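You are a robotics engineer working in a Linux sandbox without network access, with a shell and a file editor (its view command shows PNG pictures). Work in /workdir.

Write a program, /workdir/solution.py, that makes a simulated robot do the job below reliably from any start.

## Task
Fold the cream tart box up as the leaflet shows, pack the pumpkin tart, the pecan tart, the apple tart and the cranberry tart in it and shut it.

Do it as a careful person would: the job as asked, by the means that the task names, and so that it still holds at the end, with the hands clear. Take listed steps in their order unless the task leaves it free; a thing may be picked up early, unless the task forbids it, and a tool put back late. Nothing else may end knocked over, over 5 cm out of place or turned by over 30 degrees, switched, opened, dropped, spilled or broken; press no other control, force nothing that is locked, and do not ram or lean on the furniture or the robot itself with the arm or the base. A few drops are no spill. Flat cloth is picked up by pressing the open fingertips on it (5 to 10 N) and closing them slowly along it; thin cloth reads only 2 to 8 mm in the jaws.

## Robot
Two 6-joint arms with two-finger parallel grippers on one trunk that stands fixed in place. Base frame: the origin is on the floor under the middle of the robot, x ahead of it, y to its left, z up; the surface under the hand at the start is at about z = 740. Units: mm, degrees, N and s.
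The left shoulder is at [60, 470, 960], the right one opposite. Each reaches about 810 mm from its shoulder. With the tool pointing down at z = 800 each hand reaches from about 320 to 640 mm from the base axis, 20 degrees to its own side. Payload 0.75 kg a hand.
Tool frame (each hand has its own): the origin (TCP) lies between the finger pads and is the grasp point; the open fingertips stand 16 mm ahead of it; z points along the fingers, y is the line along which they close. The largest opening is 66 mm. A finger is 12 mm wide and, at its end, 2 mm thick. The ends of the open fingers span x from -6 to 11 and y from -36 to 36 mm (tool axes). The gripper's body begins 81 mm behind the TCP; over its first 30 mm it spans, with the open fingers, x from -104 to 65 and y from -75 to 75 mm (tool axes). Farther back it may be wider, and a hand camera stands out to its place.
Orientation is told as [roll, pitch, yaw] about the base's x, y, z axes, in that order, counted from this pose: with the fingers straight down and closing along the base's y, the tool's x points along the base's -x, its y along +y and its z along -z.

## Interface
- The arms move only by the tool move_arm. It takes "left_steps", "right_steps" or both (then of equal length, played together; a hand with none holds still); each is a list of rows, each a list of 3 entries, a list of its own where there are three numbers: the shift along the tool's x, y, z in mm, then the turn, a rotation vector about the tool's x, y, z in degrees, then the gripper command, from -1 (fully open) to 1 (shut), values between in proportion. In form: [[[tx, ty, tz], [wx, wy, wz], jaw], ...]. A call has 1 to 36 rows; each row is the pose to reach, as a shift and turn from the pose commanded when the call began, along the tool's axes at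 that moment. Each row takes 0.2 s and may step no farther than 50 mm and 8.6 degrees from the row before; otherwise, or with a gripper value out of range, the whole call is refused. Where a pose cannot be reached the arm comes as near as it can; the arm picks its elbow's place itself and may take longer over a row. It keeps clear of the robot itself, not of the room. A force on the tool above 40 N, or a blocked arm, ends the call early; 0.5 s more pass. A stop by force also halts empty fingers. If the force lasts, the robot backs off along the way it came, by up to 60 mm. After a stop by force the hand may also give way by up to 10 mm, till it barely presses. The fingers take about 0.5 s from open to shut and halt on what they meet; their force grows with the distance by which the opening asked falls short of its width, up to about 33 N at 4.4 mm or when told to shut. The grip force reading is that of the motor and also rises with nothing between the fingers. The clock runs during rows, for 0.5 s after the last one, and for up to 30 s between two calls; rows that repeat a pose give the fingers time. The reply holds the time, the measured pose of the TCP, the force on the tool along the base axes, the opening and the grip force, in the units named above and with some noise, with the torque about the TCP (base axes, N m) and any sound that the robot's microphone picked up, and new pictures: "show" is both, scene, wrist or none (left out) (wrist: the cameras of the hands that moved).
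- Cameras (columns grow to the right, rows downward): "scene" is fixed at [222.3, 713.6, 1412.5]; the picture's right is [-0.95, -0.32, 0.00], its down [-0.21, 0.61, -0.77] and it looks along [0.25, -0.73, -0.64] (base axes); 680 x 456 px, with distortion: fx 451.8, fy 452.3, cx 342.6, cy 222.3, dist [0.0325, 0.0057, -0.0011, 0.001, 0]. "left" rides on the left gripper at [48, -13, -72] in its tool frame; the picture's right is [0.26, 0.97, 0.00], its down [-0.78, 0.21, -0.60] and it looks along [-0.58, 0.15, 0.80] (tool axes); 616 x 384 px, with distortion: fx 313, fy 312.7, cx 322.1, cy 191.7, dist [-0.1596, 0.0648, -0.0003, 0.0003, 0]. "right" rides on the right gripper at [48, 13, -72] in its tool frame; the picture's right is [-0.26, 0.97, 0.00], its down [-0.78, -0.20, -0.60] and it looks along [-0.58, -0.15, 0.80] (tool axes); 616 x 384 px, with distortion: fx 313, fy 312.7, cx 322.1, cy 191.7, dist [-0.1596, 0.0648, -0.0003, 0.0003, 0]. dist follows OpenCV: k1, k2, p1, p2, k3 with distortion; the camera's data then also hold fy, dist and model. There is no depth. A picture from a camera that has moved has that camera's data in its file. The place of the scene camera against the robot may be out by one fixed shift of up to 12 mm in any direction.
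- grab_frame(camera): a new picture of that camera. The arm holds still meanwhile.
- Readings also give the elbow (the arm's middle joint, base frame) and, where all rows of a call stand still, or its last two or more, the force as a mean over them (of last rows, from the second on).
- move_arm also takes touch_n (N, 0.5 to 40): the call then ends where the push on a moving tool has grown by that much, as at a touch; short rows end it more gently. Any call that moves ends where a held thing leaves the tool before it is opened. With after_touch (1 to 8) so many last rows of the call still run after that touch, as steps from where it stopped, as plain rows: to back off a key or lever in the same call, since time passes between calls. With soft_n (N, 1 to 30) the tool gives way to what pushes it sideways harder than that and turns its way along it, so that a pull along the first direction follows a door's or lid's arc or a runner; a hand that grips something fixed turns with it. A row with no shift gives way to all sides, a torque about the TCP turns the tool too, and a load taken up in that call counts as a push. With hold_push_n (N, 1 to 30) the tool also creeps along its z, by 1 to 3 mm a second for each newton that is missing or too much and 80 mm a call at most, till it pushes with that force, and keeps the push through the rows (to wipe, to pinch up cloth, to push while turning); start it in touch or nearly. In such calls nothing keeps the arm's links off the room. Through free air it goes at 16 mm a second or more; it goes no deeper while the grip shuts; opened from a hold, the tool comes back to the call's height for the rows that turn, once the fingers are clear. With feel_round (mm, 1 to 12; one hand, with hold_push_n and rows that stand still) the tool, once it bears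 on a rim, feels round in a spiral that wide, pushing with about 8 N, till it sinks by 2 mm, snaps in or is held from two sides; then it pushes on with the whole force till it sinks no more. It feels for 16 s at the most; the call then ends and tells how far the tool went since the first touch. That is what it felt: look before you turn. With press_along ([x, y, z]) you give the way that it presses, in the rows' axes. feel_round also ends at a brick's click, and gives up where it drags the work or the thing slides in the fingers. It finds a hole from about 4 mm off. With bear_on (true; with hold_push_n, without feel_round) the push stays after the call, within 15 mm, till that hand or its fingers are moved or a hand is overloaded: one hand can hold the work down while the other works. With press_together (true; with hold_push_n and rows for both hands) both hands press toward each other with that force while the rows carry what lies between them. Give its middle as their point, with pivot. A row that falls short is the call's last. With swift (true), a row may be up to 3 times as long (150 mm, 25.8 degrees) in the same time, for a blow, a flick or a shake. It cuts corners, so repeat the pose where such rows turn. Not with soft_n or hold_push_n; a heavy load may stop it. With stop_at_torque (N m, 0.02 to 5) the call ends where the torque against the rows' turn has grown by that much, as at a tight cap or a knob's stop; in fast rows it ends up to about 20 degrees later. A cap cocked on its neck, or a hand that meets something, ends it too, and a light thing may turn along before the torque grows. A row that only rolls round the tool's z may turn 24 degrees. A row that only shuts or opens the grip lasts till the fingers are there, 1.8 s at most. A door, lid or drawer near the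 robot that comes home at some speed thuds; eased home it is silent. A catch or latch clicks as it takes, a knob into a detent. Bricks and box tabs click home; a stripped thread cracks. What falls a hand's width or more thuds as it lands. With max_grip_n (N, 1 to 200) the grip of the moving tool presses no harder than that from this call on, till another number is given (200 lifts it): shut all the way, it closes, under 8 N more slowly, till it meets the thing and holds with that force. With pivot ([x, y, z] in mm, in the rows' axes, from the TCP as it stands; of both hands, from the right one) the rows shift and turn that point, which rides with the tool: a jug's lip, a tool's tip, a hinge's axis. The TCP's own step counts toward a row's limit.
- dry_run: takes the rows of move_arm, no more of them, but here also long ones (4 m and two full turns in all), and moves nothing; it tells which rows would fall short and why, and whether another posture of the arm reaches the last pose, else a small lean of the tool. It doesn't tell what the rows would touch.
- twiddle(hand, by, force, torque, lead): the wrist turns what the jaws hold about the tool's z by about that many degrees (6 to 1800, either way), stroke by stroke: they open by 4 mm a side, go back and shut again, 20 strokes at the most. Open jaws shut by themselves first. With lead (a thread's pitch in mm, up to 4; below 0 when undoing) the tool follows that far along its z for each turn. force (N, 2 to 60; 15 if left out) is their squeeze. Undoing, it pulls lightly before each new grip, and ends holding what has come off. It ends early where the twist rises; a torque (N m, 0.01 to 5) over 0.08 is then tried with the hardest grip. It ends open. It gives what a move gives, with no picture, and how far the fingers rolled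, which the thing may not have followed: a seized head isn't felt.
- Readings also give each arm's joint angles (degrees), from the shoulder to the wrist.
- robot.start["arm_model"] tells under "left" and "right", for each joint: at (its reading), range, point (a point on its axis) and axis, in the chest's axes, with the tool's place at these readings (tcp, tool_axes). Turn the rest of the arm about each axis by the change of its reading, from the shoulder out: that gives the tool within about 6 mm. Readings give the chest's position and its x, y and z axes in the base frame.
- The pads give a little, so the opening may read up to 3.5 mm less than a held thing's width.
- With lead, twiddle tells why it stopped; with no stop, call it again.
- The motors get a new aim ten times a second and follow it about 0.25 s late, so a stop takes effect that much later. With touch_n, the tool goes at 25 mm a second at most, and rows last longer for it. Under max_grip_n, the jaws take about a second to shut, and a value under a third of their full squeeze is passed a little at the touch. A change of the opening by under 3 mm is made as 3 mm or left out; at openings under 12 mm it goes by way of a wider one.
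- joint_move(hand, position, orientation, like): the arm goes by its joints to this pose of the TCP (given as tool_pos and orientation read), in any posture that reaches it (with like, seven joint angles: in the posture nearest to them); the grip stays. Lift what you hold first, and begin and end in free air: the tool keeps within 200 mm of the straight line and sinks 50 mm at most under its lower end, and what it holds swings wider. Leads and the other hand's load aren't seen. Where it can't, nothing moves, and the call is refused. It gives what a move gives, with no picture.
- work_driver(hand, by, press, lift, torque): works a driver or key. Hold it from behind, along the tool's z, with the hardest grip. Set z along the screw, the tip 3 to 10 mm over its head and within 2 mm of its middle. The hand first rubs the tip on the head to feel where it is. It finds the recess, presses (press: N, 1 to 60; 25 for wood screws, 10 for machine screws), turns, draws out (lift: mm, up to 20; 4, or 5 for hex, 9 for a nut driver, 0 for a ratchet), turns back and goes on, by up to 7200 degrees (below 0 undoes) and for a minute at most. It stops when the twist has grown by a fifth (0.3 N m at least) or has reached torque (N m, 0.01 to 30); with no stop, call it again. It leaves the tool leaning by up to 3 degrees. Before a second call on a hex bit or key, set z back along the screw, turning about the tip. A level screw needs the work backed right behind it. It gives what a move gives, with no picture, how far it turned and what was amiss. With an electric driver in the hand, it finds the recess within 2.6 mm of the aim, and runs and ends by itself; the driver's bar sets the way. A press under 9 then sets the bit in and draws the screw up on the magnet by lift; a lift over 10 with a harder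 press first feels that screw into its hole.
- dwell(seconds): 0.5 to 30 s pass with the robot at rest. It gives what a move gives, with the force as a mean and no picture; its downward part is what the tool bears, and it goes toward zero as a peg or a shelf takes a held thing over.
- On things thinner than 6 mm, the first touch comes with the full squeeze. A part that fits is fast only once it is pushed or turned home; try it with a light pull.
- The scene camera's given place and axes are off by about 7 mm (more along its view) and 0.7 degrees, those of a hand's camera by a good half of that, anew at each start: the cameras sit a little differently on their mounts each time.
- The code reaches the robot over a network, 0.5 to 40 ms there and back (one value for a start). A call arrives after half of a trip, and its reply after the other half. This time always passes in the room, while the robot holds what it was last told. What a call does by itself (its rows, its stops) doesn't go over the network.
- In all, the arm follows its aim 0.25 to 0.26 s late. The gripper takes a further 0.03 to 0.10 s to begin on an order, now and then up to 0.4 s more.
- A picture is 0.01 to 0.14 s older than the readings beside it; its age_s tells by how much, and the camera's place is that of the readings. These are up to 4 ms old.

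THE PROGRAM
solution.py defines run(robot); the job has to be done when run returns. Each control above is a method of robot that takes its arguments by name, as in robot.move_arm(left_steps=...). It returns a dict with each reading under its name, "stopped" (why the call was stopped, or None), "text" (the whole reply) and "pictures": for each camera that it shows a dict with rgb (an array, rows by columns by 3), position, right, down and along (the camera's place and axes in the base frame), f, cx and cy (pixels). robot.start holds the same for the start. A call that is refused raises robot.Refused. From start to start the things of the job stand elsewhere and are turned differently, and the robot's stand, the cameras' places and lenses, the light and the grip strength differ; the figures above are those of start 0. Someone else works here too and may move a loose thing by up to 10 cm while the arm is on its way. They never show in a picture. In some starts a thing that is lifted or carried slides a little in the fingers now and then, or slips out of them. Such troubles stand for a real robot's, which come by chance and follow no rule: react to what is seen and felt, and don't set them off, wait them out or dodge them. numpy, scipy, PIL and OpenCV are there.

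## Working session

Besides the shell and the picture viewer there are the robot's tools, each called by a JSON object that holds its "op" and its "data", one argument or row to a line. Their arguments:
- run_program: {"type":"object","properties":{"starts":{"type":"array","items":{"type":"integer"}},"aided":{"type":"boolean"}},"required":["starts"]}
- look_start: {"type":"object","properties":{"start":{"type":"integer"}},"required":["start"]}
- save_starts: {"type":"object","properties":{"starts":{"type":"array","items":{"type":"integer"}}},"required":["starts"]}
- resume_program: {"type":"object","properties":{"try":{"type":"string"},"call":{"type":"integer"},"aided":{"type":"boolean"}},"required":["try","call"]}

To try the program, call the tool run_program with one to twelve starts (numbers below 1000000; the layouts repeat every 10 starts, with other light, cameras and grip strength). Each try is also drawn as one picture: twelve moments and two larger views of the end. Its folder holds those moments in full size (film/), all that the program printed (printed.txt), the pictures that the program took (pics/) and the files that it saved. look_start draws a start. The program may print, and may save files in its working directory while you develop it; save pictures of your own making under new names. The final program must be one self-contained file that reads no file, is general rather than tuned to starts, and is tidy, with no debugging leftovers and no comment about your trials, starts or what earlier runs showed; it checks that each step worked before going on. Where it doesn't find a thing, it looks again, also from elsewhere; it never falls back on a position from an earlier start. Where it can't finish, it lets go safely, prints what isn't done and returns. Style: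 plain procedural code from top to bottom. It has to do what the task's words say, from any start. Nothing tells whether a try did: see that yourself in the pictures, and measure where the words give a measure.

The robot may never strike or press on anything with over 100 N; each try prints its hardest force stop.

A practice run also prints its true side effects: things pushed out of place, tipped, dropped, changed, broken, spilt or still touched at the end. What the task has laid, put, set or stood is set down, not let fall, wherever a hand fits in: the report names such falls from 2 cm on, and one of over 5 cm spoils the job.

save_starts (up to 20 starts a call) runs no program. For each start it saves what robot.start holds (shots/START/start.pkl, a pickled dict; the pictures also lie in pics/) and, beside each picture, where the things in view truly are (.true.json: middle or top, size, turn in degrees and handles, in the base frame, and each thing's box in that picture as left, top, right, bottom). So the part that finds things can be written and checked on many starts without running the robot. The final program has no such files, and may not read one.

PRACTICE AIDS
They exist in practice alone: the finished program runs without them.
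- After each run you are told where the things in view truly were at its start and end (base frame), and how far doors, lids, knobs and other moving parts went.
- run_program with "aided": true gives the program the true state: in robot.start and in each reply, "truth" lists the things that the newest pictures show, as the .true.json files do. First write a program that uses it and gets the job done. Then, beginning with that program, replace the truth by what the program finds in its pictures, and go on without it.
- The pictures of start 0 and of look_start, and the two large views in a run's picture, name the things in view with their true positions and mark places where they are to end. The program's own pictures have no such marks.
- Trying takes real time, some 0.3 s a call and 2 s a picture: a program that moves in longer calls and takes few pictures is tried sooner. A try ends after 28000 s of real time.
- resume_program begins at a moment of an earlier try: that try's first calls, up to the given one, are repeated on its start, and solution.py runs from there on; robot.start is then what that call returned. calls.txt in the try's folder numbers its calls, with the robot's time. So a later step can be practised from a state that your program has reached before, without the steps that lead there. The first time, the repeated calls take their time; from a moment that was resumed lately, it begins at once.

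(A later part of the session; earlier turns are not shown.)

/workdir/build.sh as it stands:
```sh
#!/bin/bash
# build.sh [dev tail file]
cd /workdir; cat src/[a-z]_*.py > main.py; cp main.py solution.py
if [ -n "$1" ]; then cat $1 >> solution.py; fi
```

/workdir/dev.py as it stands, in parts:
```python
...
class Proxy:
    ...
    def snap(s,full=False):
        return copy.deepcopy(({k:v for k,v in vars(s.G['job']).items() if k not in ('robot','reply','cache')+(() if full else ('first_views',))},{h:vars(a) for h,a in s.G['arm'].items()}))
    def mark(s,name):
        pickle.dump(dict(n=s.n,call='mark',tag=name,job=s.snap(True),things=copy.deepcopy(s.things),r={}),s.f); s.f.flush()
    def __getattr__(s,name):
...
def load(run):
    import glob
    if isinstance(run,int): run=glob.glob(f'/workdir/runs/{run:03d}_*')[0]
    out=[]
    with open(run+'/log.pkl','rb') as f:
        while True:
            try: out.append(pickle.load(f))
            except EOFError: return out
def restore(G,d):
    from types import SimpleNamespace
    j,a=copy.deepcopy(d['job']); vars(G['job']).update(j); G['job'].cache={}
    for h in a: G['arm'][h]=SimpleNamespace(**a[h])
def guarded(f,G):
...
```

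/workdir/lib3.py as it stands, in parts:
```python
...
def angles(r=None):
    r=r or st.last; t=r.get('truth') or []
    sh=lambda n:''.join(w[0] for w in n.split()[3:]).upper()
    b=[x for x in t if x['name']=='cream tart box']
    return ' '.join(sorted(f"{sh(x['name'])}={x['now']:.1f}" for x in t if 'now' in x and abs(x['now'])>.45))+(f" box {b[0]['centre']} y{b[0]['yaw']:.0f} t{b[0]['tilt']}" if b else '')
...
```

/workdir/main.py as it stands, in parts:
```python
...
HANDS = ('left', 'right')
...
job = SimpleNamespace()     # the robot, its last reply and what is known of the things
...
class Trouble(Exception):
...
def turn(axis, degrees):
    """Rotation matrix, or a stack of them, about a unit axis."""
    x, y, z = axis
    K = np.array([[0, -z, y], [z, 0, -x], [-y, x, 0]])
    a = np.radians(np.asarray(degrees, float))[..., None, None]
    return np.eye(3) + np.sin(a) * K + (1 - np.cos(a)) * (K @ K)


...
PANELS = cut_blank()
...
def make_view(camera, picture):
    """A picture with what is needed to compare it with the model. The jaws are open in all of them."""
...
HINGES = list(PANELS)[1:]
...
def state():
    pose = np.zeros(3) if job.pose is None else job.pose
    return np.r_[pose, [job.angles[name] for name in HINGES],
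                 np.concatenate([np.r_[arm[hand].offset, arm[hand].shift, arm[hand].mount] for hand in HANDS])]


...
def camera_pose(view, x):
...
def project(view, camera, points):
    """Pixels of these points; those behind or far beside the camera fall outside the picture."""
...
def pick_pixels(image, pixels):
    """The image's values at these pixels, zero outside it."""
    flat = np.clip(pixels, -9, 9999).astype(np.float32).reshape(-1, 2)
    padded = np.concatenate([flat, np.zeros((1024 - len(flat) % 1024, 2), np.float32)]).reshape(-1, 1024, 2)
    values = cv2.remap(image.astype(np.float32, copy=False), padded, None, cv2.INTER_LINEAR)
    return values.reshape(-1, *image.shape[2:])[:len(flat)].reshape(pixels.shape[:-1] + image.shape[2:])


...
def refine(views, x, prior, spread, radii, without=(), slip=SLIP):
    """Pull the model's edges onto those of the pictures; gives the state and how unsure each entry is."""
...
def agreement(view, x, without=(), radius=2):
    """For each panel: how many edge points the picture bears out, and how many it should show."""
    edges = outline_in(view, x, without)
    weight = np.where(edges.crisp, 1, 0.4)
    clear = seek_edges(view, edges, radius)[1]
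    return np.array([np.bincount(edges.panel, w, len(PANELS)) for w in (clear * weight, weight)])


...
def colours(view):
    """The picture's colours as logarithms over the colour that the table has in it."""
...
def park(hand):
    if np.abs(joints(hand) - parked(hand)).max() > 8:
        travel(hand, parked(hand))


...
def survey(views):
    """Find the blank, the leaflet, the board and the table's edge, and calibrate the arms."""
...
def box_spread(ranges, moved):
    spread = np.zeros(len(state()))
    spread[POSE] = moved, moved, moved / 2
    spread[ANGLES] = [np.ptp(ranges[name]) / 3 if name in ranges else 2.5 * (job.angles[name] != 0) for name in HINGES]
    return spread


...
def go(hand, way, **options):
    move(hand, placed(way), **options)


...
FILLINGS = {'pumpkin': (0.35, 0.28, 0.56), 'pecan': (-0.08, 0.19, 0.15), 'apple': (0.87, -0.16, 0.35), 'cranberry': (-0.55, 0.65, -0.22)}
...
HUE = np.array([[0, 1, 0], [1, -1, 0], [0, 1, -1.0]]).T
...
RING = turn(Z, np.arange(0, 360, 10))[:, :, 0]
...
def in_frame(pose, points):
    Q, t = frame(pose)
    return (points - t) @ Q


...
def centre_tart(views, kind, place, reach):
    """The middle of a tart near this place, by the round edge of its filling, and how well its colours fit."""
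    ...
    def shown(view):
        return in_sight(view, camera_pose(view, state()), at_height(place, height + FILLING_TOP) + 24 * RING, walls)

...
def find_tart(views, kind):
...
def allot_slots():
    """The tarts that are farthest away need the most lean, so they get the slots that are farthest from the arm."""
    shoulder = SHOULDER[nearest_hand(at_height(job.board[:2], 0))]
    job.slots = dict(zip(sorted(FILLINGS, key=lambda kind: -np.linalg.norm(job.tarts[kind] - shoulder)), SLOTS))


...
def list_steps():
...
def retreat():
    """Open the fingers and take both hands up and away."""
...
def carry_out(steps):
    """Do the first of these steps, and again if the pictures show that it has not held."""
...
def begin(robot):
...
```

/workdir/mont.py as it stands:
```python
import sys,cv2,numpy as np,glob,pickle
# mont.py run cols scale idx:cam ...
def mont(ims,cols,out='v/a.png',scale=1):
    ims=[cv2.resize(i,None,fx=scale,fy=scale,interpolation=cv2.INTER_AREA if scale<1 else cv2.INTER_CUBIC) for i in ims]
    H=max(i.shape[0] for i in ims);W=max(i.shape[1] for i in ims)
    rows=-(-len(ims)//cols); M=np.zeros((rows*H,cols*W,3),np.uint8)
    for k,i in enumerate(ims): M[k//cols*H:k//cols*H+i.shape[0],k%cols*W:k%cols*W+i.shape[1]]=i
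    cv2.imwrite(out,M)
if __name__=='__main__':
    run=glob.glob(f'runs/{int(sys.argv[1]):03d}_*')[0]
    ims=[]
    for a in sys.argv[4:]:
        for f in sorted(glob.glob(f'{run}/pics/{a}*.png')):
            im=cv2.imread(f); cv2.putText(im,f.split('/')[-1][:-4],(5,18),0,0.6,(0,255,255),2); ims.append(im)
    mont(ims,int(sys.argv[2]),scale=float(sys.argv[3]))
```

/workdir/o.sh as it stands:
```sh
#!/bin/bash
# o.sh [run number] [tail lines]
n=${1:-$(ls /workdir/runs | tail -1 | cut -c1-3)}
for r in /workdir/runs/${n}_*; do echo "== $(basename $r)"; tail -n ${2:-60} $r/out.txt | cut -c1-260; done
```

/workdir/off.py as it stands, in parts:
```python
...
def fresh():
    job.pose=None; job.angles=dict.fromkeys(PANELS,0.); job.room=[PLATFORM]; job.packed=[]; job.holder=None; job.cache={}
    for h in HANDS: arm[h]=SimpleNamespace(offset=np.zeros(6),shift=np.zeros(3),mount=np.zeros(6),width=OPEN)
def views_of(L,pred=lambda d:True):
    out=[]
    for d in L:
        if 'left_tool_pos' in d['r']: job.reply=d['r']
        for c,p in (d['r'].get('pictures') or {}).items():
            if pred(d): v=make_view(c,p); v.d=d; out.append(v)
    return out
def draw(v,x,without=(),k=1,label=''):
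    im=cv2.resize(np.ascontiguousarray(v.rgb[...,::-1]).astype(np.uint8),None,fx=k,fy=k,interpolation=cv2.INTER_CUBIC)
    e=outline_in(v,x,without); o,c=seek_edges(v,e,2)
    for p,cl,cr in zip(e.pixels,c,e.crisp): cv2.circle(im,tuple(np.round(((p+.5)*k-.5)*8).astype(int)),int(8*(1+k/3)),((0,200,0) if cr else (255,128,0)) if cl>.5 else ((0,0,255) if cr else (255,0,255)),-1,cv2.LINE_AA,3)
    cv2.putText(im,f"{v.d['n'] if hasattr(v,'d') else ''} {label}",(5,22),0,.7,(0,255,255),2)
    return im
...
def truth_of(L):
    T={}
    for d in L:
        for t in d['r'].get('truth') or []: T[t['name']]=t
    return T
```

```bash
cd /workdir; cat > tail_dev.py <<'EOF'

import sys, time, glob; sys.path.insert(0,'/workdir')
import dev
RESUME=None
STOP=None
OVERRIDE=True
AB=lambda n:''.join(w[0] for w in n.split()).upper()
def true_state():
    T=job.robot.things; b=T.get('cream tart box')
    if not b: return None,{}
    p=np.array([*b['centre'][:2],b['yaw']],float); g0,g1=job.gauge
    p=np.r_[(turn(Z,g1[2]-g0[2])@((p-g0)*[1,1,0]))[:2]+g1[:2],p[2]+g1[2]-g0[2]]
    return p,{n:T['cream tart box '+n]['now'] for n in HINGES if 'cream tart box '+n in T}
def compare(label):
    if not hasattr(job,'gauge'): return
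    p,A=true_state()
    if p is None: print('  ',label,job.pose,' '.join(f'{AB(n)} {job.angles[n]:.0f}' for n in HINGES if abs(job.angles[n])>1.5)); return
    bad=[n for n in A if abs(A[n]-job.angles[n])>(4 if n not in ('wall top','inner wall') else 12)]
    print('  ',label,job.pose,'err',job.pose-p,' '.join(f"{AB(n)} {job.angles[n]:.0f}/{A.get(n,np.nan):.0f}"+'!'*(n in bad) for n in HINGES if n in bad or abs(job.angles[n]-job.shown.get(n,0))>2.5),'n',job.robot.n)
    job.shown=dict(job.angles)
    return p,A,bad
_look=look
def look(ranges=None,wide=False):
    tag=job.robot.tag; job.robot.tag='look'; job.asked=(ranges,wide); job.robot.mark('look'); failed=False
    try: views=_look(ranges,wide)
    except Trouble as e:
        if not OVERRIDE or not job.robot.things: raise
        print('   LOOK FAILED',e); views=[]; failed=True
    r=compare(f'look {len(views)}'); job.robot.tag=tag
    if OVERRIDE and r:
        p,A,bad=r
        if failed or np.abs(job.pose-p).max()>7: print('   OVERRIDE pose'); job.pose=p
        for n in bad:
            if failed or abs(A[n]-job.angles[n])>10: print('   OVERRIDE',n); job.angles[n]=A[n]
    return views
_drag=drag
def drag(path): print('   drag',path[0],path[-1],'n',job.robot.n); _drag(path); print('   dragged to',job.pose)
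_choose=choose
def choose(plan):
    c=_choose(plan); print('   hand',c.hand,'cost %.1f clear %.0f'%(c.cost,c.clear),'posture',c.posture,'n',job.robot.n); return c
_tarts=look_for_tarts
def look_for_tarts(kinds):
    tag=job.robot.tag; job.robot.tag='tarts'; job.asked=kinds; job.robot.mark('tarts')
    try: _tarts(kinds)
    finally:
        job.robot.tag=tag; T=job.robot.things
        print('   tarts',*[f"{k} {in_frame(job.pose,job.tarts[k])[:2]}"+(f" err {job.tarts[k]-T[k+' tart']['centre']}" if k+' tart' in T else '') for k in kinds if k in job.tarts],'n',job.robot.n)
def trial(robot):
    if RESUME:
        L=dev.load(glob.glob(f'/workdir/runs/{RESUME[0]}*')[0]); d=[d for d in L if d['call']=='mark' and d['tag'].startswith('step') and d['n']==RESUME[1]][0]
        job.angles=dict.fromkeys(PANELS,0.); steps=list_steps()[int(d['tag'][4:]):]
        dev.restore(globals(),[x for x in L if x['tag']=='surveyed'][0]); dev.restore(globals(),d); job.robot,job.reply=robot,robot.start
        robot.things={**d['things'],**robot.things}; robot.n=RESUME[1]; robot.mark('surveyed')
    else:
        begin(robot); steps=list_steps(); survey([job.first_views['scene']]); job.shown={}
        b=robot.things.get('cream tart box'); job.gauge=(np.array([*b['centre'][:2],b['yaw']],float) if b else job.pose.copy(),job.pose.copy())
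        look_for_tarts(list(FILLINGS)); allot_slots(); robot.mark('surveyed')
    try:
        while steps:
            k=21-len(steps)
            if STOP is not None and k>=STOP: return
            robot.tag=f's{k}'; robot.mark(f'step{k}'); print(k,steps[0].words,'n',robot.n,'t %.0f'%job.reply['time_s'])
            carry_out(steps); steps.pop(0)
    except (Trouble,robot.Refused) as e: print('GIVING UP',e); retreat()
    else: print('DONE')
    for h in HANDS: park(h)
run=dev.guarded(trial,globals())
EOF
python - <<'EOF'
p='/workdir/dev.py'; s=open(p).read()
s=s.replace("job=s.snap(True)","job=s.snap(name=='surveyed')"); open(p,'w').write(s)
EOF
cat > go.sh <<'EOF'
#!/bin/bash
# go.sh [STOP] [run call]
cd /workdir; sed -e "s/^STOP=.*/STOP=${1:-None}/" tail_dev.py > v/tail.py
if [ -n "$2" ]; then sed -i "s/^RESUME=.*/RESUME=('$2',$3)/" v/tail.py; fi
./build.sh v/tail.py; python -c "import solution"
EOF
chmod +x go.sh; ./go.sh 8; python -c "
from main import *
job.angles=dict.fromkeys(PANELS,0.)
print([(k,s.words) for k,s in enumerate(list_steps())])"
```

```text
[(0, 'lift the left side'), (1, 'fold the left side'), (2, 'lift the right side'), (3, 'fold the right side'), (4, 'fold the left front ear'), (5, 'fold the right front ear'), (6, 'fold the left back ear'), (7, 'fold the right back ear'), (8, 'lift the inner wall'), (9, 'fold the front wall'), (10, 'roll the inner wall in and lock it'), (11, 'lift the lid flap'), (12, 'fold the back wall'), (13, 'fold the left lid wing'), (14, 'fold the right lid wing'), (15, 'fold the lid flap'), (16, 'pack the pumpkin tart'), (17, 'pack the pecan tart'), (18, 'pack the apple tart'), (19, 'pack the cranberry tart'), (20, 'shut the lid')]
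```

{"op": "run_program", "data": {
  "starts": [0,2,6],
  "aided": true
}}

```text
start 0: the program ran to its end; ended at 1263 s after 801 calls; force stops 0; side effects: none; picture: runs/072_start0/film.png
truly, at the start (base frame, mm): cream tart box middle [425.0, 19.0, 741.0], turned 13.0 degrees; pumpkin tart middle [360.0, -273.0, 762.0], turned -77.0 degrees; cream tart box inside top [424.0, 21.0, 743.0], turned 13.0 degrees; pecan tart middle [379.0, -356.0, 762.0], turned -37.0 degrees; apple tart middle [454.0, -252.0, 762.0], turned 3.0 degrees; cranberry tart middle [472.0, -335.0, 762.0], turned 43.0 degrees; cream tart box left side middle [321.0, -5.0, 741.0], turned to 0.0 degrees (shut 90.0, open 0.0); cream tart box left front ear middle [345.0, -110.0, 741.0], turned to -0.0 degrees (shut 90.0, open 0.0); cream tart box left back ear middle [296.0, 99.0, 741.0], turned to 0.0 degrees (shut 90.0, open 0.0); cream tart box front wall middle [449.0, -85.0, 741.0], turned to -0.0 degrees (shut 90.0, open 0.0); cream tart box back wall middle [400.0, 124.0, 741.0], turned to -0.0 degrees (shut 90.0, open 0.0); cream tart box wall top middle [456.0, -113.0, 741.0], turned to -0.0 degrees (shut 90.0, open 0.0); cream tart box inner wall middle [463.0, -141.0, 741.0], turned to -0.0 degrees (shut 90.0, open 0.0); cream tart box left lid wing middle [282.0, 204.0, 741.0], turned to 0.0 degrees (shut 90.0, open 0.0); serving board middle [416.0, -304.0, 746.0], turned -77.0 degrees; cream tart box right side middle [529.0, 44.0, 741.0], turned to -0.0 degrees (shut 90.0, open 0.0)
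truly, at the end (base frame, mm): cream tart box middle [368.0, 129.0, 742.0], turned 2.0 degrees; pumpkin tart middle [360.0, -273.0, 762.0], turned -77.0 degrees; cream tart box inside top [368.0, 130.0, 743.0], turned 2.0 degrees; pecan tart middle [379.0, -356.0, 762.0], turned -37.0 degrees; apple tart middle [454.0, -252.0, 762.0], turned 3.0 degrees; cranberry tart middle [472.0, -335.0, 762.0], turned 43.0 degrees; cream tart box right back ear middle [424.0, 208.0, 772.0], turned to 91.7 degrees (shut 90.0, open 0.0); cream tart box left back ear middle [308.0, 204.0, 771.0], turned to 91.9 degrees (shut 90.0, open 0.0); cream tart box back wall middle [365.0, 236.0, 741.0], turned to -0.0 degrees (shut 90.0, open 0.0); cream tart box right side middle [454.0, 131.0, 767.0], turned to 78.4 degrees (shut 90.0, open 0.0); cream tart box left side middle [282.0, 126.0, 767.0], turned to 80.3 degrees (shut 90.0, open 0.0); cream tart box lid middle [362.0, 338.0, 741.0], turned to 0.0 degrees (shut 90.0, open 0.0); cream tart box right front ear middle [428.0, 50.0, 772.0], turned to 86.2 degrees (shut 90.0, open 0.0); cream tart box right lid wing middle [458.0, 344.0, 742.0], turned to 0.0 degrees (shut 90.0, open 0.0); cream tart box left front ear middle [313.0, 47.0, 772.0], turned to 86.5 degrees (shut 90.0, open 0.0); cream tart box left lid wing middle [265.0, 339.0, 742.0], turned to 0.0 degrees (shut 90.0, open 0.0)
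truly, parts that move: cream tart box left side turns from 90 (shut) to 0 (open) degrees: 0 at the start, 0 to 147.4 on the way, 80.3 at the end; cream tart box left front ear turns from 90 (shut) to 0 (open) degrees: -0 at the start, -30.6 to 152.8 on the way, 86.5 at the end; cream tart box left back ear turns from 90 (shut) to 0 (open) degrees: 0 at the start, -30.5 to 160.2 on the way, 91.9 at the end; cream tart box front wall turns from 90 (shut) to 0 (open) degrees: -0 at the start, -0 to 0.1 on the way, 0 at the end; cream tart box back wall turns from 90 (shut) to 0 (open) degrees: -0 at the start, -0 to 0.1 on the way, -0 at the end; cream tart box wall top turns from 90 (shut) to 0 (open) degrees: -0 at the start, -0 to -0 on the way, -0 at the end; cream tart box inner wall turns from 90 (shut) to 0 (open) degrees: -0 at the start, -0 to -0 on the way, -0 at the end; cream tart box left lid wing turns from 90 (shut) to 0 (open) degrees: 0 at the start, 0 to 0 on the way, 0 at the end

start 2: the program ran to its end; ended at 953 s after 603 calls; force stops 0; side effects: none; picture: runs/072_start2/film.png
truly, at the start (base frame, mm): cream tart box middle [482.0, 13.0, 741.0], turned 14.0 degrees; pumpkin tart middle [403.0, -270.0, 762.0], turned -68.0 degrees; cream tart box inside top [482.0, 15.0, 743.0], turned 14.0 degrees; pecan tart middle [436.0, -350.0, 762.0], turned -28.0 degrees; apple tart middle [492.0, -234.0, 762.0], turned 12.0 degrees; cranberry tart middle [524.0, -313.0, 762.0], turned 52.0 degrees; serving board middle [464.0, -292.0, 746.0], turned -68.0 degrees; cream tart box left side middle [379.0, -14.0, 741.0], turned to -0.0 degrees (shut 90.0, open 0.0); cream tart box left back ear middle [352.0, 90.0,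 741.0], turned to 0.0 degrees (shut 90.0, open 0.0); cream tart box inner wall middle [523.0, -146.0, 741.0], turned to -0.0 degrees (shut 90.0, open 0.0); cream tart box left front ear middle [405.0, -118.0, 741.0], turned to -0.0 degrees (shut 90.0, open 0.0); cream tart box wall top middle [516.0, -119.0, 741.0], turned to -0.0 degrees (shut 90.0, open 0.0); cream tart box left lid wing middle [336.0, 195.0, 741.0], turned to 0.0 degrees (shut 90.0, open 0.0); cream tart box back wall middle [456.0, 117.0, 741.0], turned to -0.0 degrees (shut 90.0, open 0.0); cream tart box front wall middle [509.0, -91.0, 741.0], turned to -0.0 degrees (shut 90.0, open 0.0); cream tart box lid middle [430.0, 216.0, 741.0], turned to 0.0 degrees (shut 90.0, open 0.0)
truly, at the end (base frame, mm): cream tart box middle [386.0, 134.0, 742.0], turned 10.0 degrees; pumpkin tart middle [403.0, -270.0, 762.0], turned -68.0 degrees; cream tart box inside top [386.0, 136.0, 743.0], turned 10.0 degrees; pecan tart middle [436.0, -350.0, 762.0], turned -28.0 degrees; apple tart middle [492.0, -234.0, 762.0], turned 12.0 degrees; cranberry tart middle [524.0, -313.0, 762.0], turned 52.0 degrees; cream tart box left front ear middle [343.0, 42.0, 772.0], turned to 79.0 degrees (shut 90.0, open 0.0); cream tart box right front ear middle [458.0, 65.0, 773.0], turned to 85.7 degrees (shut 90.0, open 0.0); cream tart box front wall middle [404.0, 29.0, 742.0], turned to 0.0 degrees (shut 90.0, open 0.0); cream tart box wall top middle [409.0, 0.0, 742.0], turned to -0.0 degrees (shut 90.0, open 0.0); cream tart box left side middle [301.0, 120.0, 767.0], turned to 78.8 degrees (shut 90.0, open 0.0); cream tart box inner wall middle [414.0, -28.0, 742.0], turned to -0.0 degrees (shut 90.0, open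 0.0); cream tart box right side middle [472.0, 149.0, 767.0], turned to 76.9 degrees (shut 90.0, open 0.0); cream tart box left back ear middle [316.0, 201.0, 772.0], turned to 91.1 degrees (shut 90.0, open 0.0); cream tart box right back ear middle [432.0, 222.0, 773.0], turned to 89.1 degrees (shut 90.0, open 0.0); cream tart box back wall middle [369.0, 240.0, 741.0], turned to -0.0 degrees (shut 90.0, open 0.0)
truly, parts that move: cream tart box left side turns from 90 (shut) to 0 (open) degrees: -0 at the start, -0 to 148.7 on the way, 78.8 at the end; cream tart box left back ear turns from 90 (shut) to 0 (open) degrees: 0 at the start, -36 to 159.1 on the way, 91.1 at the end; cream tart box inner wall turns from 90 (shut) to 0 (open) degrees: -0 at the start, -0 to -0 on the way, -0 at the end; cream tart box left front ear turns from 90 (shut) to 0 (open) degrees: -0 at the start, -36 to 153.2 on the way, 79 at the end; cream tart box wall top turns from 90 (shut) to 0 (open) degrees: -0 at the start, -0 to -0 on the way, -0 at the end; cream tart box left lid wing turns from 90 (shut) to 0 (open) degrees: 0 at the start, 0 to 0 on the way, 0 at the end; cream tart box back wall turns from 90 (shut) to 0 (open) degrees: -0 at the start, -0.3 to 0.1 on the way, -0 at the end; cream tart box front wall turns from 90 (shut) to 0 (open) degrees: -0 at the start, -0 to 0.2 on the way, 0 at the end

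start 6: the program ran to its end; ended at 107 s after 88 calls; force stops 0; side effects: none; picture: runs/072_start6/film.png
truly, at the start (base frame, mm): cream tart box middle [419.0, 138.0, 741.0], turned 62.0 degrees; pumpkin tart middle [526.0, -133.0, 762.0], turned -38.0 degrees; cream tart box inside top [418.0, 139.0, 743.0], turned 62.0 degrees; pecan tart middle [594.0, -185.0, 762.0], turned 2.0 degrees; apple tart middle [585.0, -57.0, 762.0], turned 42.0 degrees; cranberry tart middle [653.0, -109.0, 762.0], turned 82.0 degrees; cream tart box back wall middle [325.0, 188.0, 741.0], turned to -0.0 degrees (shut 90.0, open 0.0); cream tart box right side middle [470.0, 233.0, 741.0], turned to -0.0 degrees (shut 90.0, open 0.0); cream tart box right back ear middle [375.0, 283.0, 741.0], turned to 0.0 degrees (shut 90.0, open 0.0); cream tart box left side middle [369.0, 43.0, 741.0], turned to -0.0 degrees (shut 90.0, open 0.0); cream tart box left back ear middle [275.0, 94.0, 741.0], turned to 0.0 degrees (shut 90.0, open 0.0); cream tart box front wall middle [514.0, 88.0, 741.0], turned to -0.0 degrees (shut 90.0, open 0.0); cream tart box lid middle [234.0, 236.0, 741.0], turned to 0.0 degrees (shut 90.0, open 0.0); cream tart box right front ear middle [564.0, 182.0, 741.0], turned to -0.0 degrees (shut 90.0, open 0.0); cream tart box wall top middle [539.0, 74.0, 741.0], turned to -0.0 degrees (shut 90.0, open 0.0); cream tart box right lid wing middle [277.0, 323.0, 741.0], turned to 0.0 degrees (shut 90.0, open 0.0)
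truly, at the end (base frame, mm): cream tart box middle [419.0, 138.0, 741.0], turned 62.0 degrees; pumpkin tart middle [526.0, -133.0, 762.0], turned -38.0 degrees; cream tart box inside top [418.0, 139.0, 743.0], turned 62.0 degrees; pecan tart middle [594.0, -185.0, 762.0], turned 2.0 degrees; apple tart middle [585.0, -57.0, 762.0], turned 42.0 degrees; cranberry tart middle [653.0, -109.0, 762.0], turned 82.0 degrees; cream tart box front wall middle [514.0, 88.0, 741.0], turned to -0.0 degrees (shut 90.0, open 0.0); cream tart box wall top middle [539.0, 74.0, 741.0], turned to -0.0 degrees (shut 90.0, open 0.0); cream tart box right front ear middle [564.0, 182.0, 741.0], turned to -0.0 degrees (shut 90.0, open 0.0); cream tart box inner wall middle [565.0, 61.0, 741.0], turned to -0.0 degrees (shut 90.0, open 0.0); cream tart box right side middle [470.0, 233.0, 741.0], turned to -0.0 degrees (shut 90.0, open 0.0); cream tart box left front ear middle [464.0, -7.0, 741.0], turned to -0.0 degrees (shut 90.0, open 0.0); cream tart box left side middle [369.0, 43.0, 741.0], turned to -0.0 degrees (shut 90.0, open 0.0); cream tart box back wall middle [325.0, 188.0, 741.0], turned to -0.0 degrees (shut 90.0, open 0.0); cream tart box right back ear middle [375.0, 283.0, 741.0], turned to 0.0 degrees (shut 90.0, open 0.0); serving board middle [590.0, -121.0, 746.0], turned -38.0 degrees
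truly, parts that move: cream tart box back wall turns from 90 (shut) to 0 (open) degrees: -0 at the start, -0 to -0 on the way, -0 at the end; cream tart box right side turns from 90 (shut) to 0 (open) degrees: -0 at the start, -0 to -0 on the way, -0 at the end; cream tart box right back ear turns from 90 (shut) to 0 (open) degrees: 0 at the start, 0 to 0 on the way, 0 at the end; cream tart box left side turns from 90 (shut) to 0 (open) degrees: -0 at the start, -0 to -0 on the way, -0 at the end; cream tart box left back ear turns from 90 (shut) to 0 (open) degrees: 0 at the start, 0 to 0 on the way, 0 at the end; cream tart box front wall turns from 90 (shut) to 0 (open) degrees: -0 at the start, -0 to -0 on the way, -0 at the end; cream tart box lid turns from 90 (shut) to 0 (open) degrees: 0 at the start, 0 to 0 on the way, 0 at the end; cream tart box right front ear turns from 90 (shut) to 0 (open) degrees: -0 at the start, -0 to -0 on the way, -0 at the end
```

```bash
cd /workdir; ./o.sh
```

```text
== 072_start0
   dragged to [380. 125. -18.]
   look 2 [373.5 130.1   9.3] err [ 0.3 -0.2 -0.6]  n 338
   drag [373.5 130.1   9.3] [380. 125. -18.] n 338
   dragged to [380. 125. -18.]
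   look 4 [372.8 130.4   9.1] err [0.6 0.1 0.1]  n 361
   drag [372.8 130.4   9.1] [380. 125. -18.] n 361
   dragged to [380. 125. -18.]
   look 4 [372.8 130.2   8.8] err [ 0.6 -1.2 -0.2]  n 386
   drag [372.8 130.2   8.8] [380. 125. -18.] n 386
   dragged to [380. 125. -18.]
   look 4 [372.3 131.2   8.6] err [ 0.2 -0.1 -0.4]  n 410
Trying to fold the left back ear: no hand reaches.
   look 4 [372.2 130.8   8.6] err [ 0.  -0.6 -0.4]  n 426
   drag [372.2 130.8   8.6] [380. 125. -18.] n 426
   dragged to [380. 125. -18.]
   look 4 [373.2 130.8   8.4] err [ 1.  -0.5 -0.6]  n 450
   drag [373.2 130.8   8.4] [380. 125. -18.] n 450
   dragged to [380. 125. -18.]
   look 2 [371.5 131.3   8.1] err [ 0.3 -0.   0.2]  n 467
   drag [371.5 131.3   8.1] [380. 125. -18.] n 467
   dragged to [380. 125. -18.]
   look 4 [371.1 131.1   8. ] err [-0.1 -0.2  0. ]  n 492
   drag [371.1 131.1   8. ] [380. 125. -18.] n 492
   dragged to [380. 125. -18.]
   look 2 [370.8 131.4   7.9] err [-0.4 -1.  -0.1]  n 509
Trying to fold the left back ear: no hand reaches.
   look 2 [370.8 131.4   7.9] err [-0.4 -1.  -0.1]  n 517
   drag [370.8 131.4   7.9] [380. 125. -18.] n 517
   dragged to [380. 125. -18.]
   look 2 [371.  131.4   7.9] err [ 0.9 -1.  -0.1]  n 534
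   drag [371.  131.4   7.9] [380. 125. -18.] n 534
   dragged to [380. 125. -18.]
   look 4 [371.6 131.5   7.5] err [ 0.5 -0.8 -0.5]  n 560
   drag [371.6 131.5   7.5] [380. 125. -18.] n 560
   dragged to [380. 125. -18.]
   look 4 [372.8 130.8   6.9] err [-0.4 -0.5 -0.1]  n 584
   drag [372.8 130.8   6.9] [380. 125. -18.] n 584
   dragged to [380. 125. -18.]
   look 4 [371.7 130.9   6.6] err [ 0.5 -0.4 -0.4]  n 609
   hand left cost 14.0 clear 18 posture 0 n 609
Trying to fold the left back ear: the box has moved.
   look 4 [361.6 100.2   5.8] err [ 0.5 -0.1 -0.2]  n 640
   drag [361.6 100.2   5.8] [380. 125. -18.] n 640
   dragged to [380. 125. -18.]
   look 4 [379.6 120.5   2.9] err [ 0.4 -0.9 -0.1]  n 665
   drag [379.6 120.5   2.9] [380. 125. -18.] n 665
   dragged to [380. 125. -18.]
   look 4 [377.9 128.1   1.9] err [ 0.7 -1.2 -0. ]  n 688
   drag [377.9 128.1   1.9] [380. 125. -18.] n 688
   dragged to [380. 125. -18.]
   look 4 [375.3 129.2   1.5] err [ 0.1 -0.2 -0.4]  n 711
   drag [375.3 129.2   1.5] [380. 125. -18.] n 711
   dragged to [380. 125. -18.]
   look 4 [376.1 128.8   1.2] err [-0.1 -0.6 -0.8]  n 733
   hand left cost 8.0 clear 18 posture 0 n 733
   look 4 [376.5 129.1   1.2] err [ 0.3 -0.2 -0.7] LS 81/80 LBE 91/92 n 767
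7 fold the right back ear n 767 t 1211
   hand left cost 0.0 clear 18 posture 0 n 767
   look 4 [375.8 128.9   1.2] err [-0.3 -0.4 -0.7] RBE 91/92 n 801
calls 801 robot s 1263.1 real s 2185 cpu 208 01:20:45
== 072_start2
1 fold the left side n 119 t 179
   hand right cost 0.0 clear 18 posture 0 n 119
   look 2 [429.9  94.   20.8] err [1.1 0.6 0.2] LS 88/88 LFE -18/-17 LBE -17/-17 n 146
2 lift the right side n 146 t 227
   hand left cost 1.5 clear 18 posture 0 n 146
   look 4 [422.8  95.2  20.9] err [ 1.   0.7 -0.7] RS 19/19 n 180
3 fold the right side n 180 t 282
   hand left cost 2.0 clear 18 posture 0 n 180
   look 3 [422.1  94.9  21.5] err [ 1.3  0.4 -0.1] RS 87/88 RFE -16/-17 RBE -16/-17 n 209
4 fold the left front ear n 209 t 332
   hand right cost 0.0 clear 18 posture 0 n 209
   look 2 [422.1  94.8  21.6] err [ 1.2  0.3 -0.1] LS 78/78 LFE 89/87 n 236
5 fold the right front ear n 236 t 374
   drag [422.1  94.8  21.6] [380. 125. -18.] n 236
   dragged to [380. 125. -18.]
   look 4 [400.  116.6  17.3] err [ 1.   1.  -0.4]  n 260
   drag [400.  116.6  17.3] [380. 125. -18.] n 260
   dragged to [380. 125. -18.]
   look 3 [395.9 120.4  16.6] err [ 1.   0.8 -1. ]  n 281
   drag [395.9 120.4  16.6] [380. 125. -18.] n 281
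   dragged to [380. 125. -18.]
   look 4 [394.8 121.6  16. ] err [ 1.8  0.9 -0.6]  n 304
   drag [394.8 121.6  16. ] [380. 125. -18.] n 304
   dragged to [380. 125. -18.]
   look 4 [391.4 122.   14.9] err [ 0.5  1.3 -0.7]  n 329
   hand right cost 14.0 clear 11 posture 0 n 329
   look 2 [393.6 122.7  15.3] err [ 1.6  1.  -0.3] RS 78/78 RFE 86/86 RBE -12/-12 n 356
6 fold the left back ear n 356 t 570
   drag [393.6 122.7  15.3] [380. 125. -18.] n 356
   dragged to [380. 125. -18.]
   look 2 [390.1 123.2  14.1] err [ 1.1  1.5 -0.5]  n 374
   drag [390.1 123.2  14.1] [380. 125. -18.] n 374
   dragged to [380. 125. -18.]
   look 4 [386.8 123.5  13.4] err [ 1.8  0.7 -0.3]  n 399
   drag [386.8 123.5  13.4] [380. 125. -18.] n 399
   dragged to [380. 125. -18.]
   look 4 [379.5 123.9  12.1] err [ 1.5  1.1 -0.6]  n 424
   drag [379.5 123.9  12.1] [380. 125. -18.] n 424
   dragged to [380. 125. -18.]
   look 4 [377.8 128.9  11.3] err [ 0.8  1.1 -0.4]  n 448
Trying to fold the left back ear: no hand reaches.
   look 2 [378.2 129.2  11.2] err [ 1.2  1.4 -0.4]  n 457
   drag [378.2 129.2  11.2] [380. 125. -18.] n 457
   dragged to [380. 125. -18.]
   look 4 [383.  125.6  10.1] err [ 1.   0.8 -0.5]  n 484
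   drag [383.  125.6  10.1] [380. 125. -18.] n 484
   dragged to [380. 125. -18.]
   look 4 [381.  125.2   9.6] err [ 1.   1.4 -0. ]  n 509
   drag [381.  125.2   9.6] [380. 125. -18.] n 509
   dragged to [380. 125. -18.]
   look 3 [379.5 125.1   9.2] err [ 0.5  1.3 -0.4]  n 529
   drag [379.5 125.1   9.2] [380. 125. -18.] n 529
   dragged to [380. 125. -18.]
   look 4 [390.8 126.    9. ] err [ 0.8  1.3 -0.7]  n 552
   hand left cost 14.0 clear 18 posture 0 n 552
   look 2 [389.6 124.4   8.7] err [0.6 0.7 0.1] LFE 86/79! LBE 91/91 n 577
7 fold the right back ear n 577 t 910
   hand left cost 0.0 clear 18 posture 0 n 577
   look 2 [390.3 125.5   8.7] err [ 1.3  1.8 -0.9] LFE 79/79 RBE 88/89 n 603
calls 603 robot s 952.6 real s 1728 cpu 152 01:20:43
== 072_start6
   tarts pumpkin [-188.5 -220.1] err [ 0.9 -0.3  0. ] apple [ -94.  -237.1] err [ 1.4 -1.   0. ] cranberry [-107.7 -322.6] err [ 2.3 -1.4  0. ] n 88
Traceback (most recent call last):
  File "/workdir/dev.py", line 39, in run
    try: f(P)
         ~^^^
  File "solution.py", line 2177, in trial
    look_for_tarts(list(FILLINGS)); allot_slots(); robot.mark('surveyed')
    ~~~~~~~~~~~~~~^^^^^^^^^^^^^^^^
  File "solution.py", line 2164, in look_for_tarts
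    try: _tarts(kinds)
         ~~~~~~^^^^^^^
  File "solution.py", line 1710, in look_for_tarts
    raise Trouble('a tart is not to be seen')
<run_path>.Trouble: a tart is not to be seen
calls 88 robot s 106.5 real s 202 cpu 26 01:20:45
```

```bash
cd /workdir; head -32 runs/072_start0/out.txt | cut -c1-200; head -12 runs/072_start2/out.txt| cut -c1-200; python - <<'EOF'
import dev,numpy as np
L=dev.load('runs/072_start2')
for d in L:
    if d['call']=='move_arm' and 74<d['n']<90:
        h='left' if 'left_steps' in d['kw'] else 'right'; r=d['r']; print(d['n'],h,len(d['kw'][h+'_steps']),r[h+'_tool_pos'],r[h+'_orientation'],r[h+'_force'],r[h+'_wrist_torque'])
EOF
```

```text
   tarts pumpkin [-130.6 -269.1] err [6.2 0.8 0. ] pecan [-130.7 -355.7] err [ 6.6 -0.7  0. ] apple [ -33.1 -270.6] err [7.6 0.2 0. ] cranberry [ -33.1 -356.8] err [ 8.9 -0.8  0. ] n 75
0 lift the left side n 75 t 91
   drag [433.1  19.3  13. ] [420. 100.  30.] n 75
   dragged to [420. 100.  30.]
   look 2 [423.1  86.4  19.8] err [-0.1 -1.  -0.2]  n 92
   hand left cost 1.5 clear 18 posture 0 n 92
   look 2 [426.9  87.5  20.3] err [ 0.8 -0.8 -0.7] LS 18/17 n 121
1 fold the left side n 121 t 182
   hand right cost 0.0 clear 18 posture 0 n 121
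   look 2 [427.5  88.6  20.6] err [ 0.4  0.2 -0.4] LS 87/87 LFE -15/-14 LBE -14/-14 n 146
2 lift the right side n 146 t 230
   hand left cost 1.5 clear 18 posture 0 n 146
   look 3 [422.4  89.5  21.1] err [1.2 0.1 0.2] RS 19/20 n 177
3 fold the right side n 177 t 281
   hand left cost 2.0 clear 18 posture 0 n 177
   look 4 [421.5  89.7  21.2] err [ 0.4 -0.7 -0.7] RS 87/87 RFE -14/-14 RBE -13/-14 n 209
4 fold the left front ear n 209 t 338
   hand right cost 0.0 clear 18 posture 0 n 209
   look 2 [422.3  88.5  21.2] err [ 0.1 -0.8 -0.7] LS 76/77 LFE 88/87 n 239
5 fold the right front ear n 239 t 386
   drag [422.3  88.5  21.2] [380. 125. -18.] n 239
   dragged to [380. 125. -18.]
   look 2 [389.  114.8  13.2] err [-0.2 -0.6  0.2]  n 255
   drag [389.  114.8  13.2] [380. 125. -18.] n 255
   dragged to [380. 125. -18.]
   look 2 [372.9 125.9  10. ] err [-0.3 -0.4  0.1]  n 272
   drag [372.9 125.9  10. ] [380. 125. -18.] n 272
   dragged to [380. 125. -18.]
   look 2 [372.2 129.6   9.6] err [ 0.  -0.8 -0.4]  n 289
   hand right cost 10.0 clear 18 posture 0 n 289
   look 4 [372.4 130.    9.5] err [-0.8  0.6 -0.5] RS 76/77 RFE 87/87 n 322
6 fold the left back ear n 322 t 519
   tarts pumpkin [-148.4 -252. ] err [-3.7 -7.8  0. ] pecan [-135.1 -338.5] err [-3.3 -8.7  0. ] apple [ -52.7 -241.1] err [ -2.2 -10.7   0. ] cranberry [ -40.7 -325.7] err [ -2.7 -11.    0. ] n 75
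0 lift the left side n 75 t 88
   drag [484.2   2.1  13.6] [420. 100.  30.] n 75
   dragged to [420. 100.  30.]
   look 2 [423.1  90.4  19.6] err [ 1.3 -0.1 -0. ]  n 92
   hand left cost 1.5 clear 18 posture 0 n 92
   look 2 [428.9  93.1  20.5] err [ 1.1  0.6 -0.1] LS 17/18 n 119
1 fold the left side n 119 t 179
   hand right cost 0.0 clear 18 posture 0 n 119
   look 2 [429.9  94.   20.8] err [1.1 0.6 0.2] LS 88/88 LFE -18/-17 LBE -17/-17 n 146
2 lift the right side n 146 t 227
   hand left cost 1.5 clear 18 posture 0 n 146
80 left 1 [478.1, 16.2, 843.8] [-5.5, 14.4, 148.7] [-4.2, 5.3, 0.2] [0.03, 0.06, -0.02]
81 left 3 [477.6, 15.3, 773.1] [-5.1, 14.5, 148.6] [0.7, -0.9, 0.8] [0.04, 0.07, 0.04]
82 left 6 [477.5, 15.5, 757.3] [-5.2, 14.4, 147.9] [-1.5, 2.0, 9.7] [-0.08, -0.09, -0.04]
83 left 17 [412.7, 110.4, 758.6] [-4.7, 15.5, 162.7] [3.4, -5.0, 10.9] [-0.06, -0.04, -0.12]
84 left 2 [413.5, 107.9, 760.7] [-4.3, 15.7, 163.7] [0.2, 0.4, -3.0] [-0.04, -0.07, -0.01]
85 left 4 [413.2, 110.6, 845.7] [-4.9, 15.8, 163.9] [0.1, 0.0, -3.0] [-0.08, -0.1, -0.05]
```

```bash
cd /workdir; cat > c.py <<'EOF'
import dev,numpy as np,sys,glob
# c.py run a b : list calls
L=dev.load(glob.glob(f'runs/{sys.argv[1]}*')[0]); a,b=int(sys.argv[2]),int(sys.argv[3]); f=lambda v:' '.join('%.0f'%x for x in v)
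for d in L:
    if not a<=d['n']<=b or d['call']=='mark': continue
    r=d['r']; kw=d['kw']; h=kw.get('hand') or ('left' if 'left_steps' in kw else 'right' if 'right_steps' in kw else None)
    if h: print(d['n'],d['call'][:5],h[0],len(kw.get(h+'_steps',[])),'p',f(r[h+'_tool_pos']),'o',f(r[h+'_orientation']),'F',f(r[h+'_force']),'w %.1f'%r[h+'_opening'],r['stopped'] or '',*[l for l in r['text'].split('\n') if 'heard' in l.lower()])
    elif d['call']=='grab_frame':
        T={t['name']:t for t in r.get('truth') or []}; bx=T.get('cream tart box'); print(d['n'],'photo',kw['camera'],bx and (f(bx['centre']),bx['yaw']))
EOF
python c.py 072_start0 608 626
```

```text
609 photo right ('363 131 742', 7.0)
610 joint l 0 p 246 232 848 o 9 4 91 F 1 -1 2 w 66.0 
611 joint r 0 p 325 71 898 o 12 -34 91 F -4 -5 -0 w 66.0 
612 joint r 0 p 373 83 840 o 39 -1 11 F -4 -2 1 w 66.0 
614 photo right ('363 131 742', 7.0)
615 move_ r 4 p 373 83 769 o 39 -1 11 F -3 -4 2 w 0.0 
616 move_ r 7 p 373 82 753 o 39 -1 11 F 2 1 18 w 0.0 
618 photo left ('363 131 741', 7.0)
619 move_ l 1 p 245 233 847 o 9 3 91 F 0 -0 1 w 66.0 
620 move_ l 2 p 246 236 875 o 10 3 92 F -1 -1 -2 w 66.0 
621 move_ r 1 p 371 88 761 o 40 -1 11 F 3 7 21 w 22.1 
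622 move_ r 5 p 367 57 831 o 36 2 12 F 0 1 -3 w 25.0 
623 joint l 0 p 322 343 1019 o -1 -18 -32 F 0 -1 -2 w 66.0 
624 joint r 0 p 325 52 919 o 18 -26 41 F 3 5 1 w 25.0 
625 joint r 0 p 252 -36 902 o -23 -17 97 F 1 4 -2 w 25.0 
626 move_ r 1 p 253 -37 902 o -23 -17 98 F 2 4 -2 w 66.0 
```

```bash
cd /workdir; cat > g.py <<'EOF'
from off import *
import sys
# g.py run calls... : overlay of the model as the program had it
L=dev.load(glob.glob(f'runs/{sys.argv[1]}*')[0]); ims=[]; fresh(); dev.restore(vars(M),[x for x in L if x['tag']=='surveyed'][0])
for d in L:
    if 'left_tool_pos' in d['r']: job.reply=d['r']
    if d['r'].get('pictures') and (str(d['n']) in sys.argv[2:] or any('-' in x and int(x.split('-')[0])<=d['n']<=int(x.split('-')[1]) for x in sys.argv[2:])):
        dev.restore(vars(M),d)
        for c,p in d['r']['pictures'].items():
            v=make_view(c,p); v.d=d; x0=state(); x,_=refine([v],x0,x0,box_spread({},2),(7,4,3)); print(d['n'],agreement(v,x).sum(1).round(),(x-x0)[:3].round(1)); ims.append(draw(v,x))
mont(ims,min(3,len(ims)))
EOF
python g.py 072_start0 614 618
```

```text
614 [94. 95.] [-0.6  1.   0.1]
618 [ 28. 103.] [-0.6 -0.7 -0.1]
```

View /workdir/v/a.png

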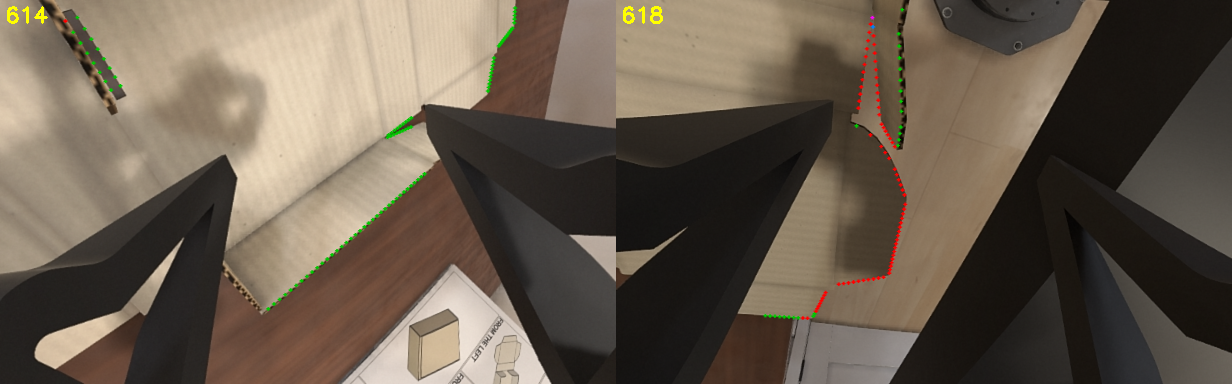

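```bash
cd /workdir; cat > t13.py <<'EOF'
from off import *
import sys
np.set_printoptions(precision=2,suppress=True,linewidth=200)
ims=[]
for run in sorted(glob.glob(f'runs/{sys.argv[1]}*')):
    fresh(); L=dev.load(run); m=[d for d in L if d['tag']=='tarts' and d['call']=='mark'][0]; dev.restore(vars(M),m); T=truth_of(L[:200]); job.tarts={}
    V=views_of([d for d in L if d['n']<m['n']+20 and d['call']!='mark'],lambda d:d['tag']=='tarts')[:2]
    for kind in FILLINGS:
        c,fit=find_tart(V,kind); tr=np.array(T[kind+' tart']['centre']); c2,f2=centre_tart(V,kind,tr[:2],12)
        rs=np.array([9,12,15,22,23.5]); a=np.array([pick_pixels(colours(v),project(v,camera_pose(v,state()),c2+8.5*Z+rs[:,None,None]*RING))@HUE for v in V])
        print(run[5:],kind,c-tr,'%.2f %.2f'%(fit,f2),'fill',a[:,:3].mean((1,2)).ravel(),a[:,:3].std((1,2)).mean(0),'crust',a[:,3:].mean((0,1,2)),a[:,3:].std((1,2)).mean(0))
    ims+=[np.ascontiguousarray(v.rgb[...,::-1]).astype(np.uint8) for v in V]
mont(ims,3,scale=.8)
EOF
python t13.py 072
```

```text
072_start0 pumpkin [6.25 0.75 0.  ] 0.45 0.45 fill [0.48 0.17 0.31 0.39 0.2  0.31] [0.21 0.13 0.22] crust [0.49 0.02 0.28] [0.12 0.06 0.07]
072_start0 pecan [ 6.58 -0.67  0.  ] 0.42 0.42 fill [-0.05  0.14  0.05 -0.07  0.09 -0.01] [0.18 0.07 0.08] crust [0.37 0.   0.28] [0.14 0.03 0.05]
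072_start0 apple [7.58 0.25 0.  ] 0.85 0.85 fill [ 0.94 -0.16  0.32  0.76 -0.16  0.3 ] [0.09 0.02 0.06] crust [0.48 0.01 0.36] [0.1  0.02 0.06]
072_start0 cranberry [ 8.92 -0.75  0.  ] 0.49 0.50 fill [-0.42  0.58 -0.23 -0.17  0.3  -0.22] [0.28 0.18 0.03] crust [0.49 0.   0.28] [0.14 0.03 0.04]
072_start2 pumpkin [-3.67 -7.75  0.  ] 0.49 0.49 fill [0.12 0.33 0.5  0.45 0.23 0.41] [0.12 0.09 0.2 ] crust [0.44 0.06 0.34] [0.09 0.06 0.07]
072_start2 pecan [-3.33 -8.67  0.  ] 0.45 0.45 fill [-0.23  0.19  0.1   0.    0.12  0.02] [0.2  0.08 0.07] crust [0.35 0.05 0.34] [0.14 0.02 0.04]
072_start2 apple [ -2.25 -10.67   0.  ] 0.63 0.62 fill [ 0.77 -0.09  0.39  0.8  -0.14  0.34] [0.08 0.02 0.06] crust [0.45 0.04 0.4 ] [0.08 0.02 0.06]
072_start2 cranberry [ -2.67 -11.     0.  ] 0.55 0.55 fill [-0.67  0.7  -0.16 -0.18  0.38 -0.21] [0.25 0.17 0.01] crust [0.48 0.04 0.33] [0.11 0.02 0.03]
072_start6 pumpkin [ 0.25 -0.08  0.  ] 0.41 0.41 fill [0.15 0.3  0.6  0.38 0.23 0.52] [0.15 0.1  0.3 ] crust [0.35 0.05 0.35] [0.17 0.07 0.08]
072_start6 pecan [ 1.75 -0.58  0.  ] 0.37 0.37 fill [-0.12  0.11  0.03 -0.25  0.21  0.17] [0.24 0.09 0.11] crust [0.34 0.02 0.34] [0.2  0.03 0.05]
072_start6 apple [ 2.08 -1.    0.  ] 0.80 0.80 fill [ 0.81 -0.15  0.34  0.86 -0.17  0.35] [0.09 0.03 0.07] crust [0.46 0.02 0.41] [0.14 0.03 0.08]
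072_start6 cranberry [ 2.58 -1.25  0.  ] 0.70 0.69 fill [-0.58  0.64 -0.2  -0.52  0.65 -0.24] [0.22 0.14 0.02] crust [0.49 0.01 0.32] [0.16 0.04 0.04]
```

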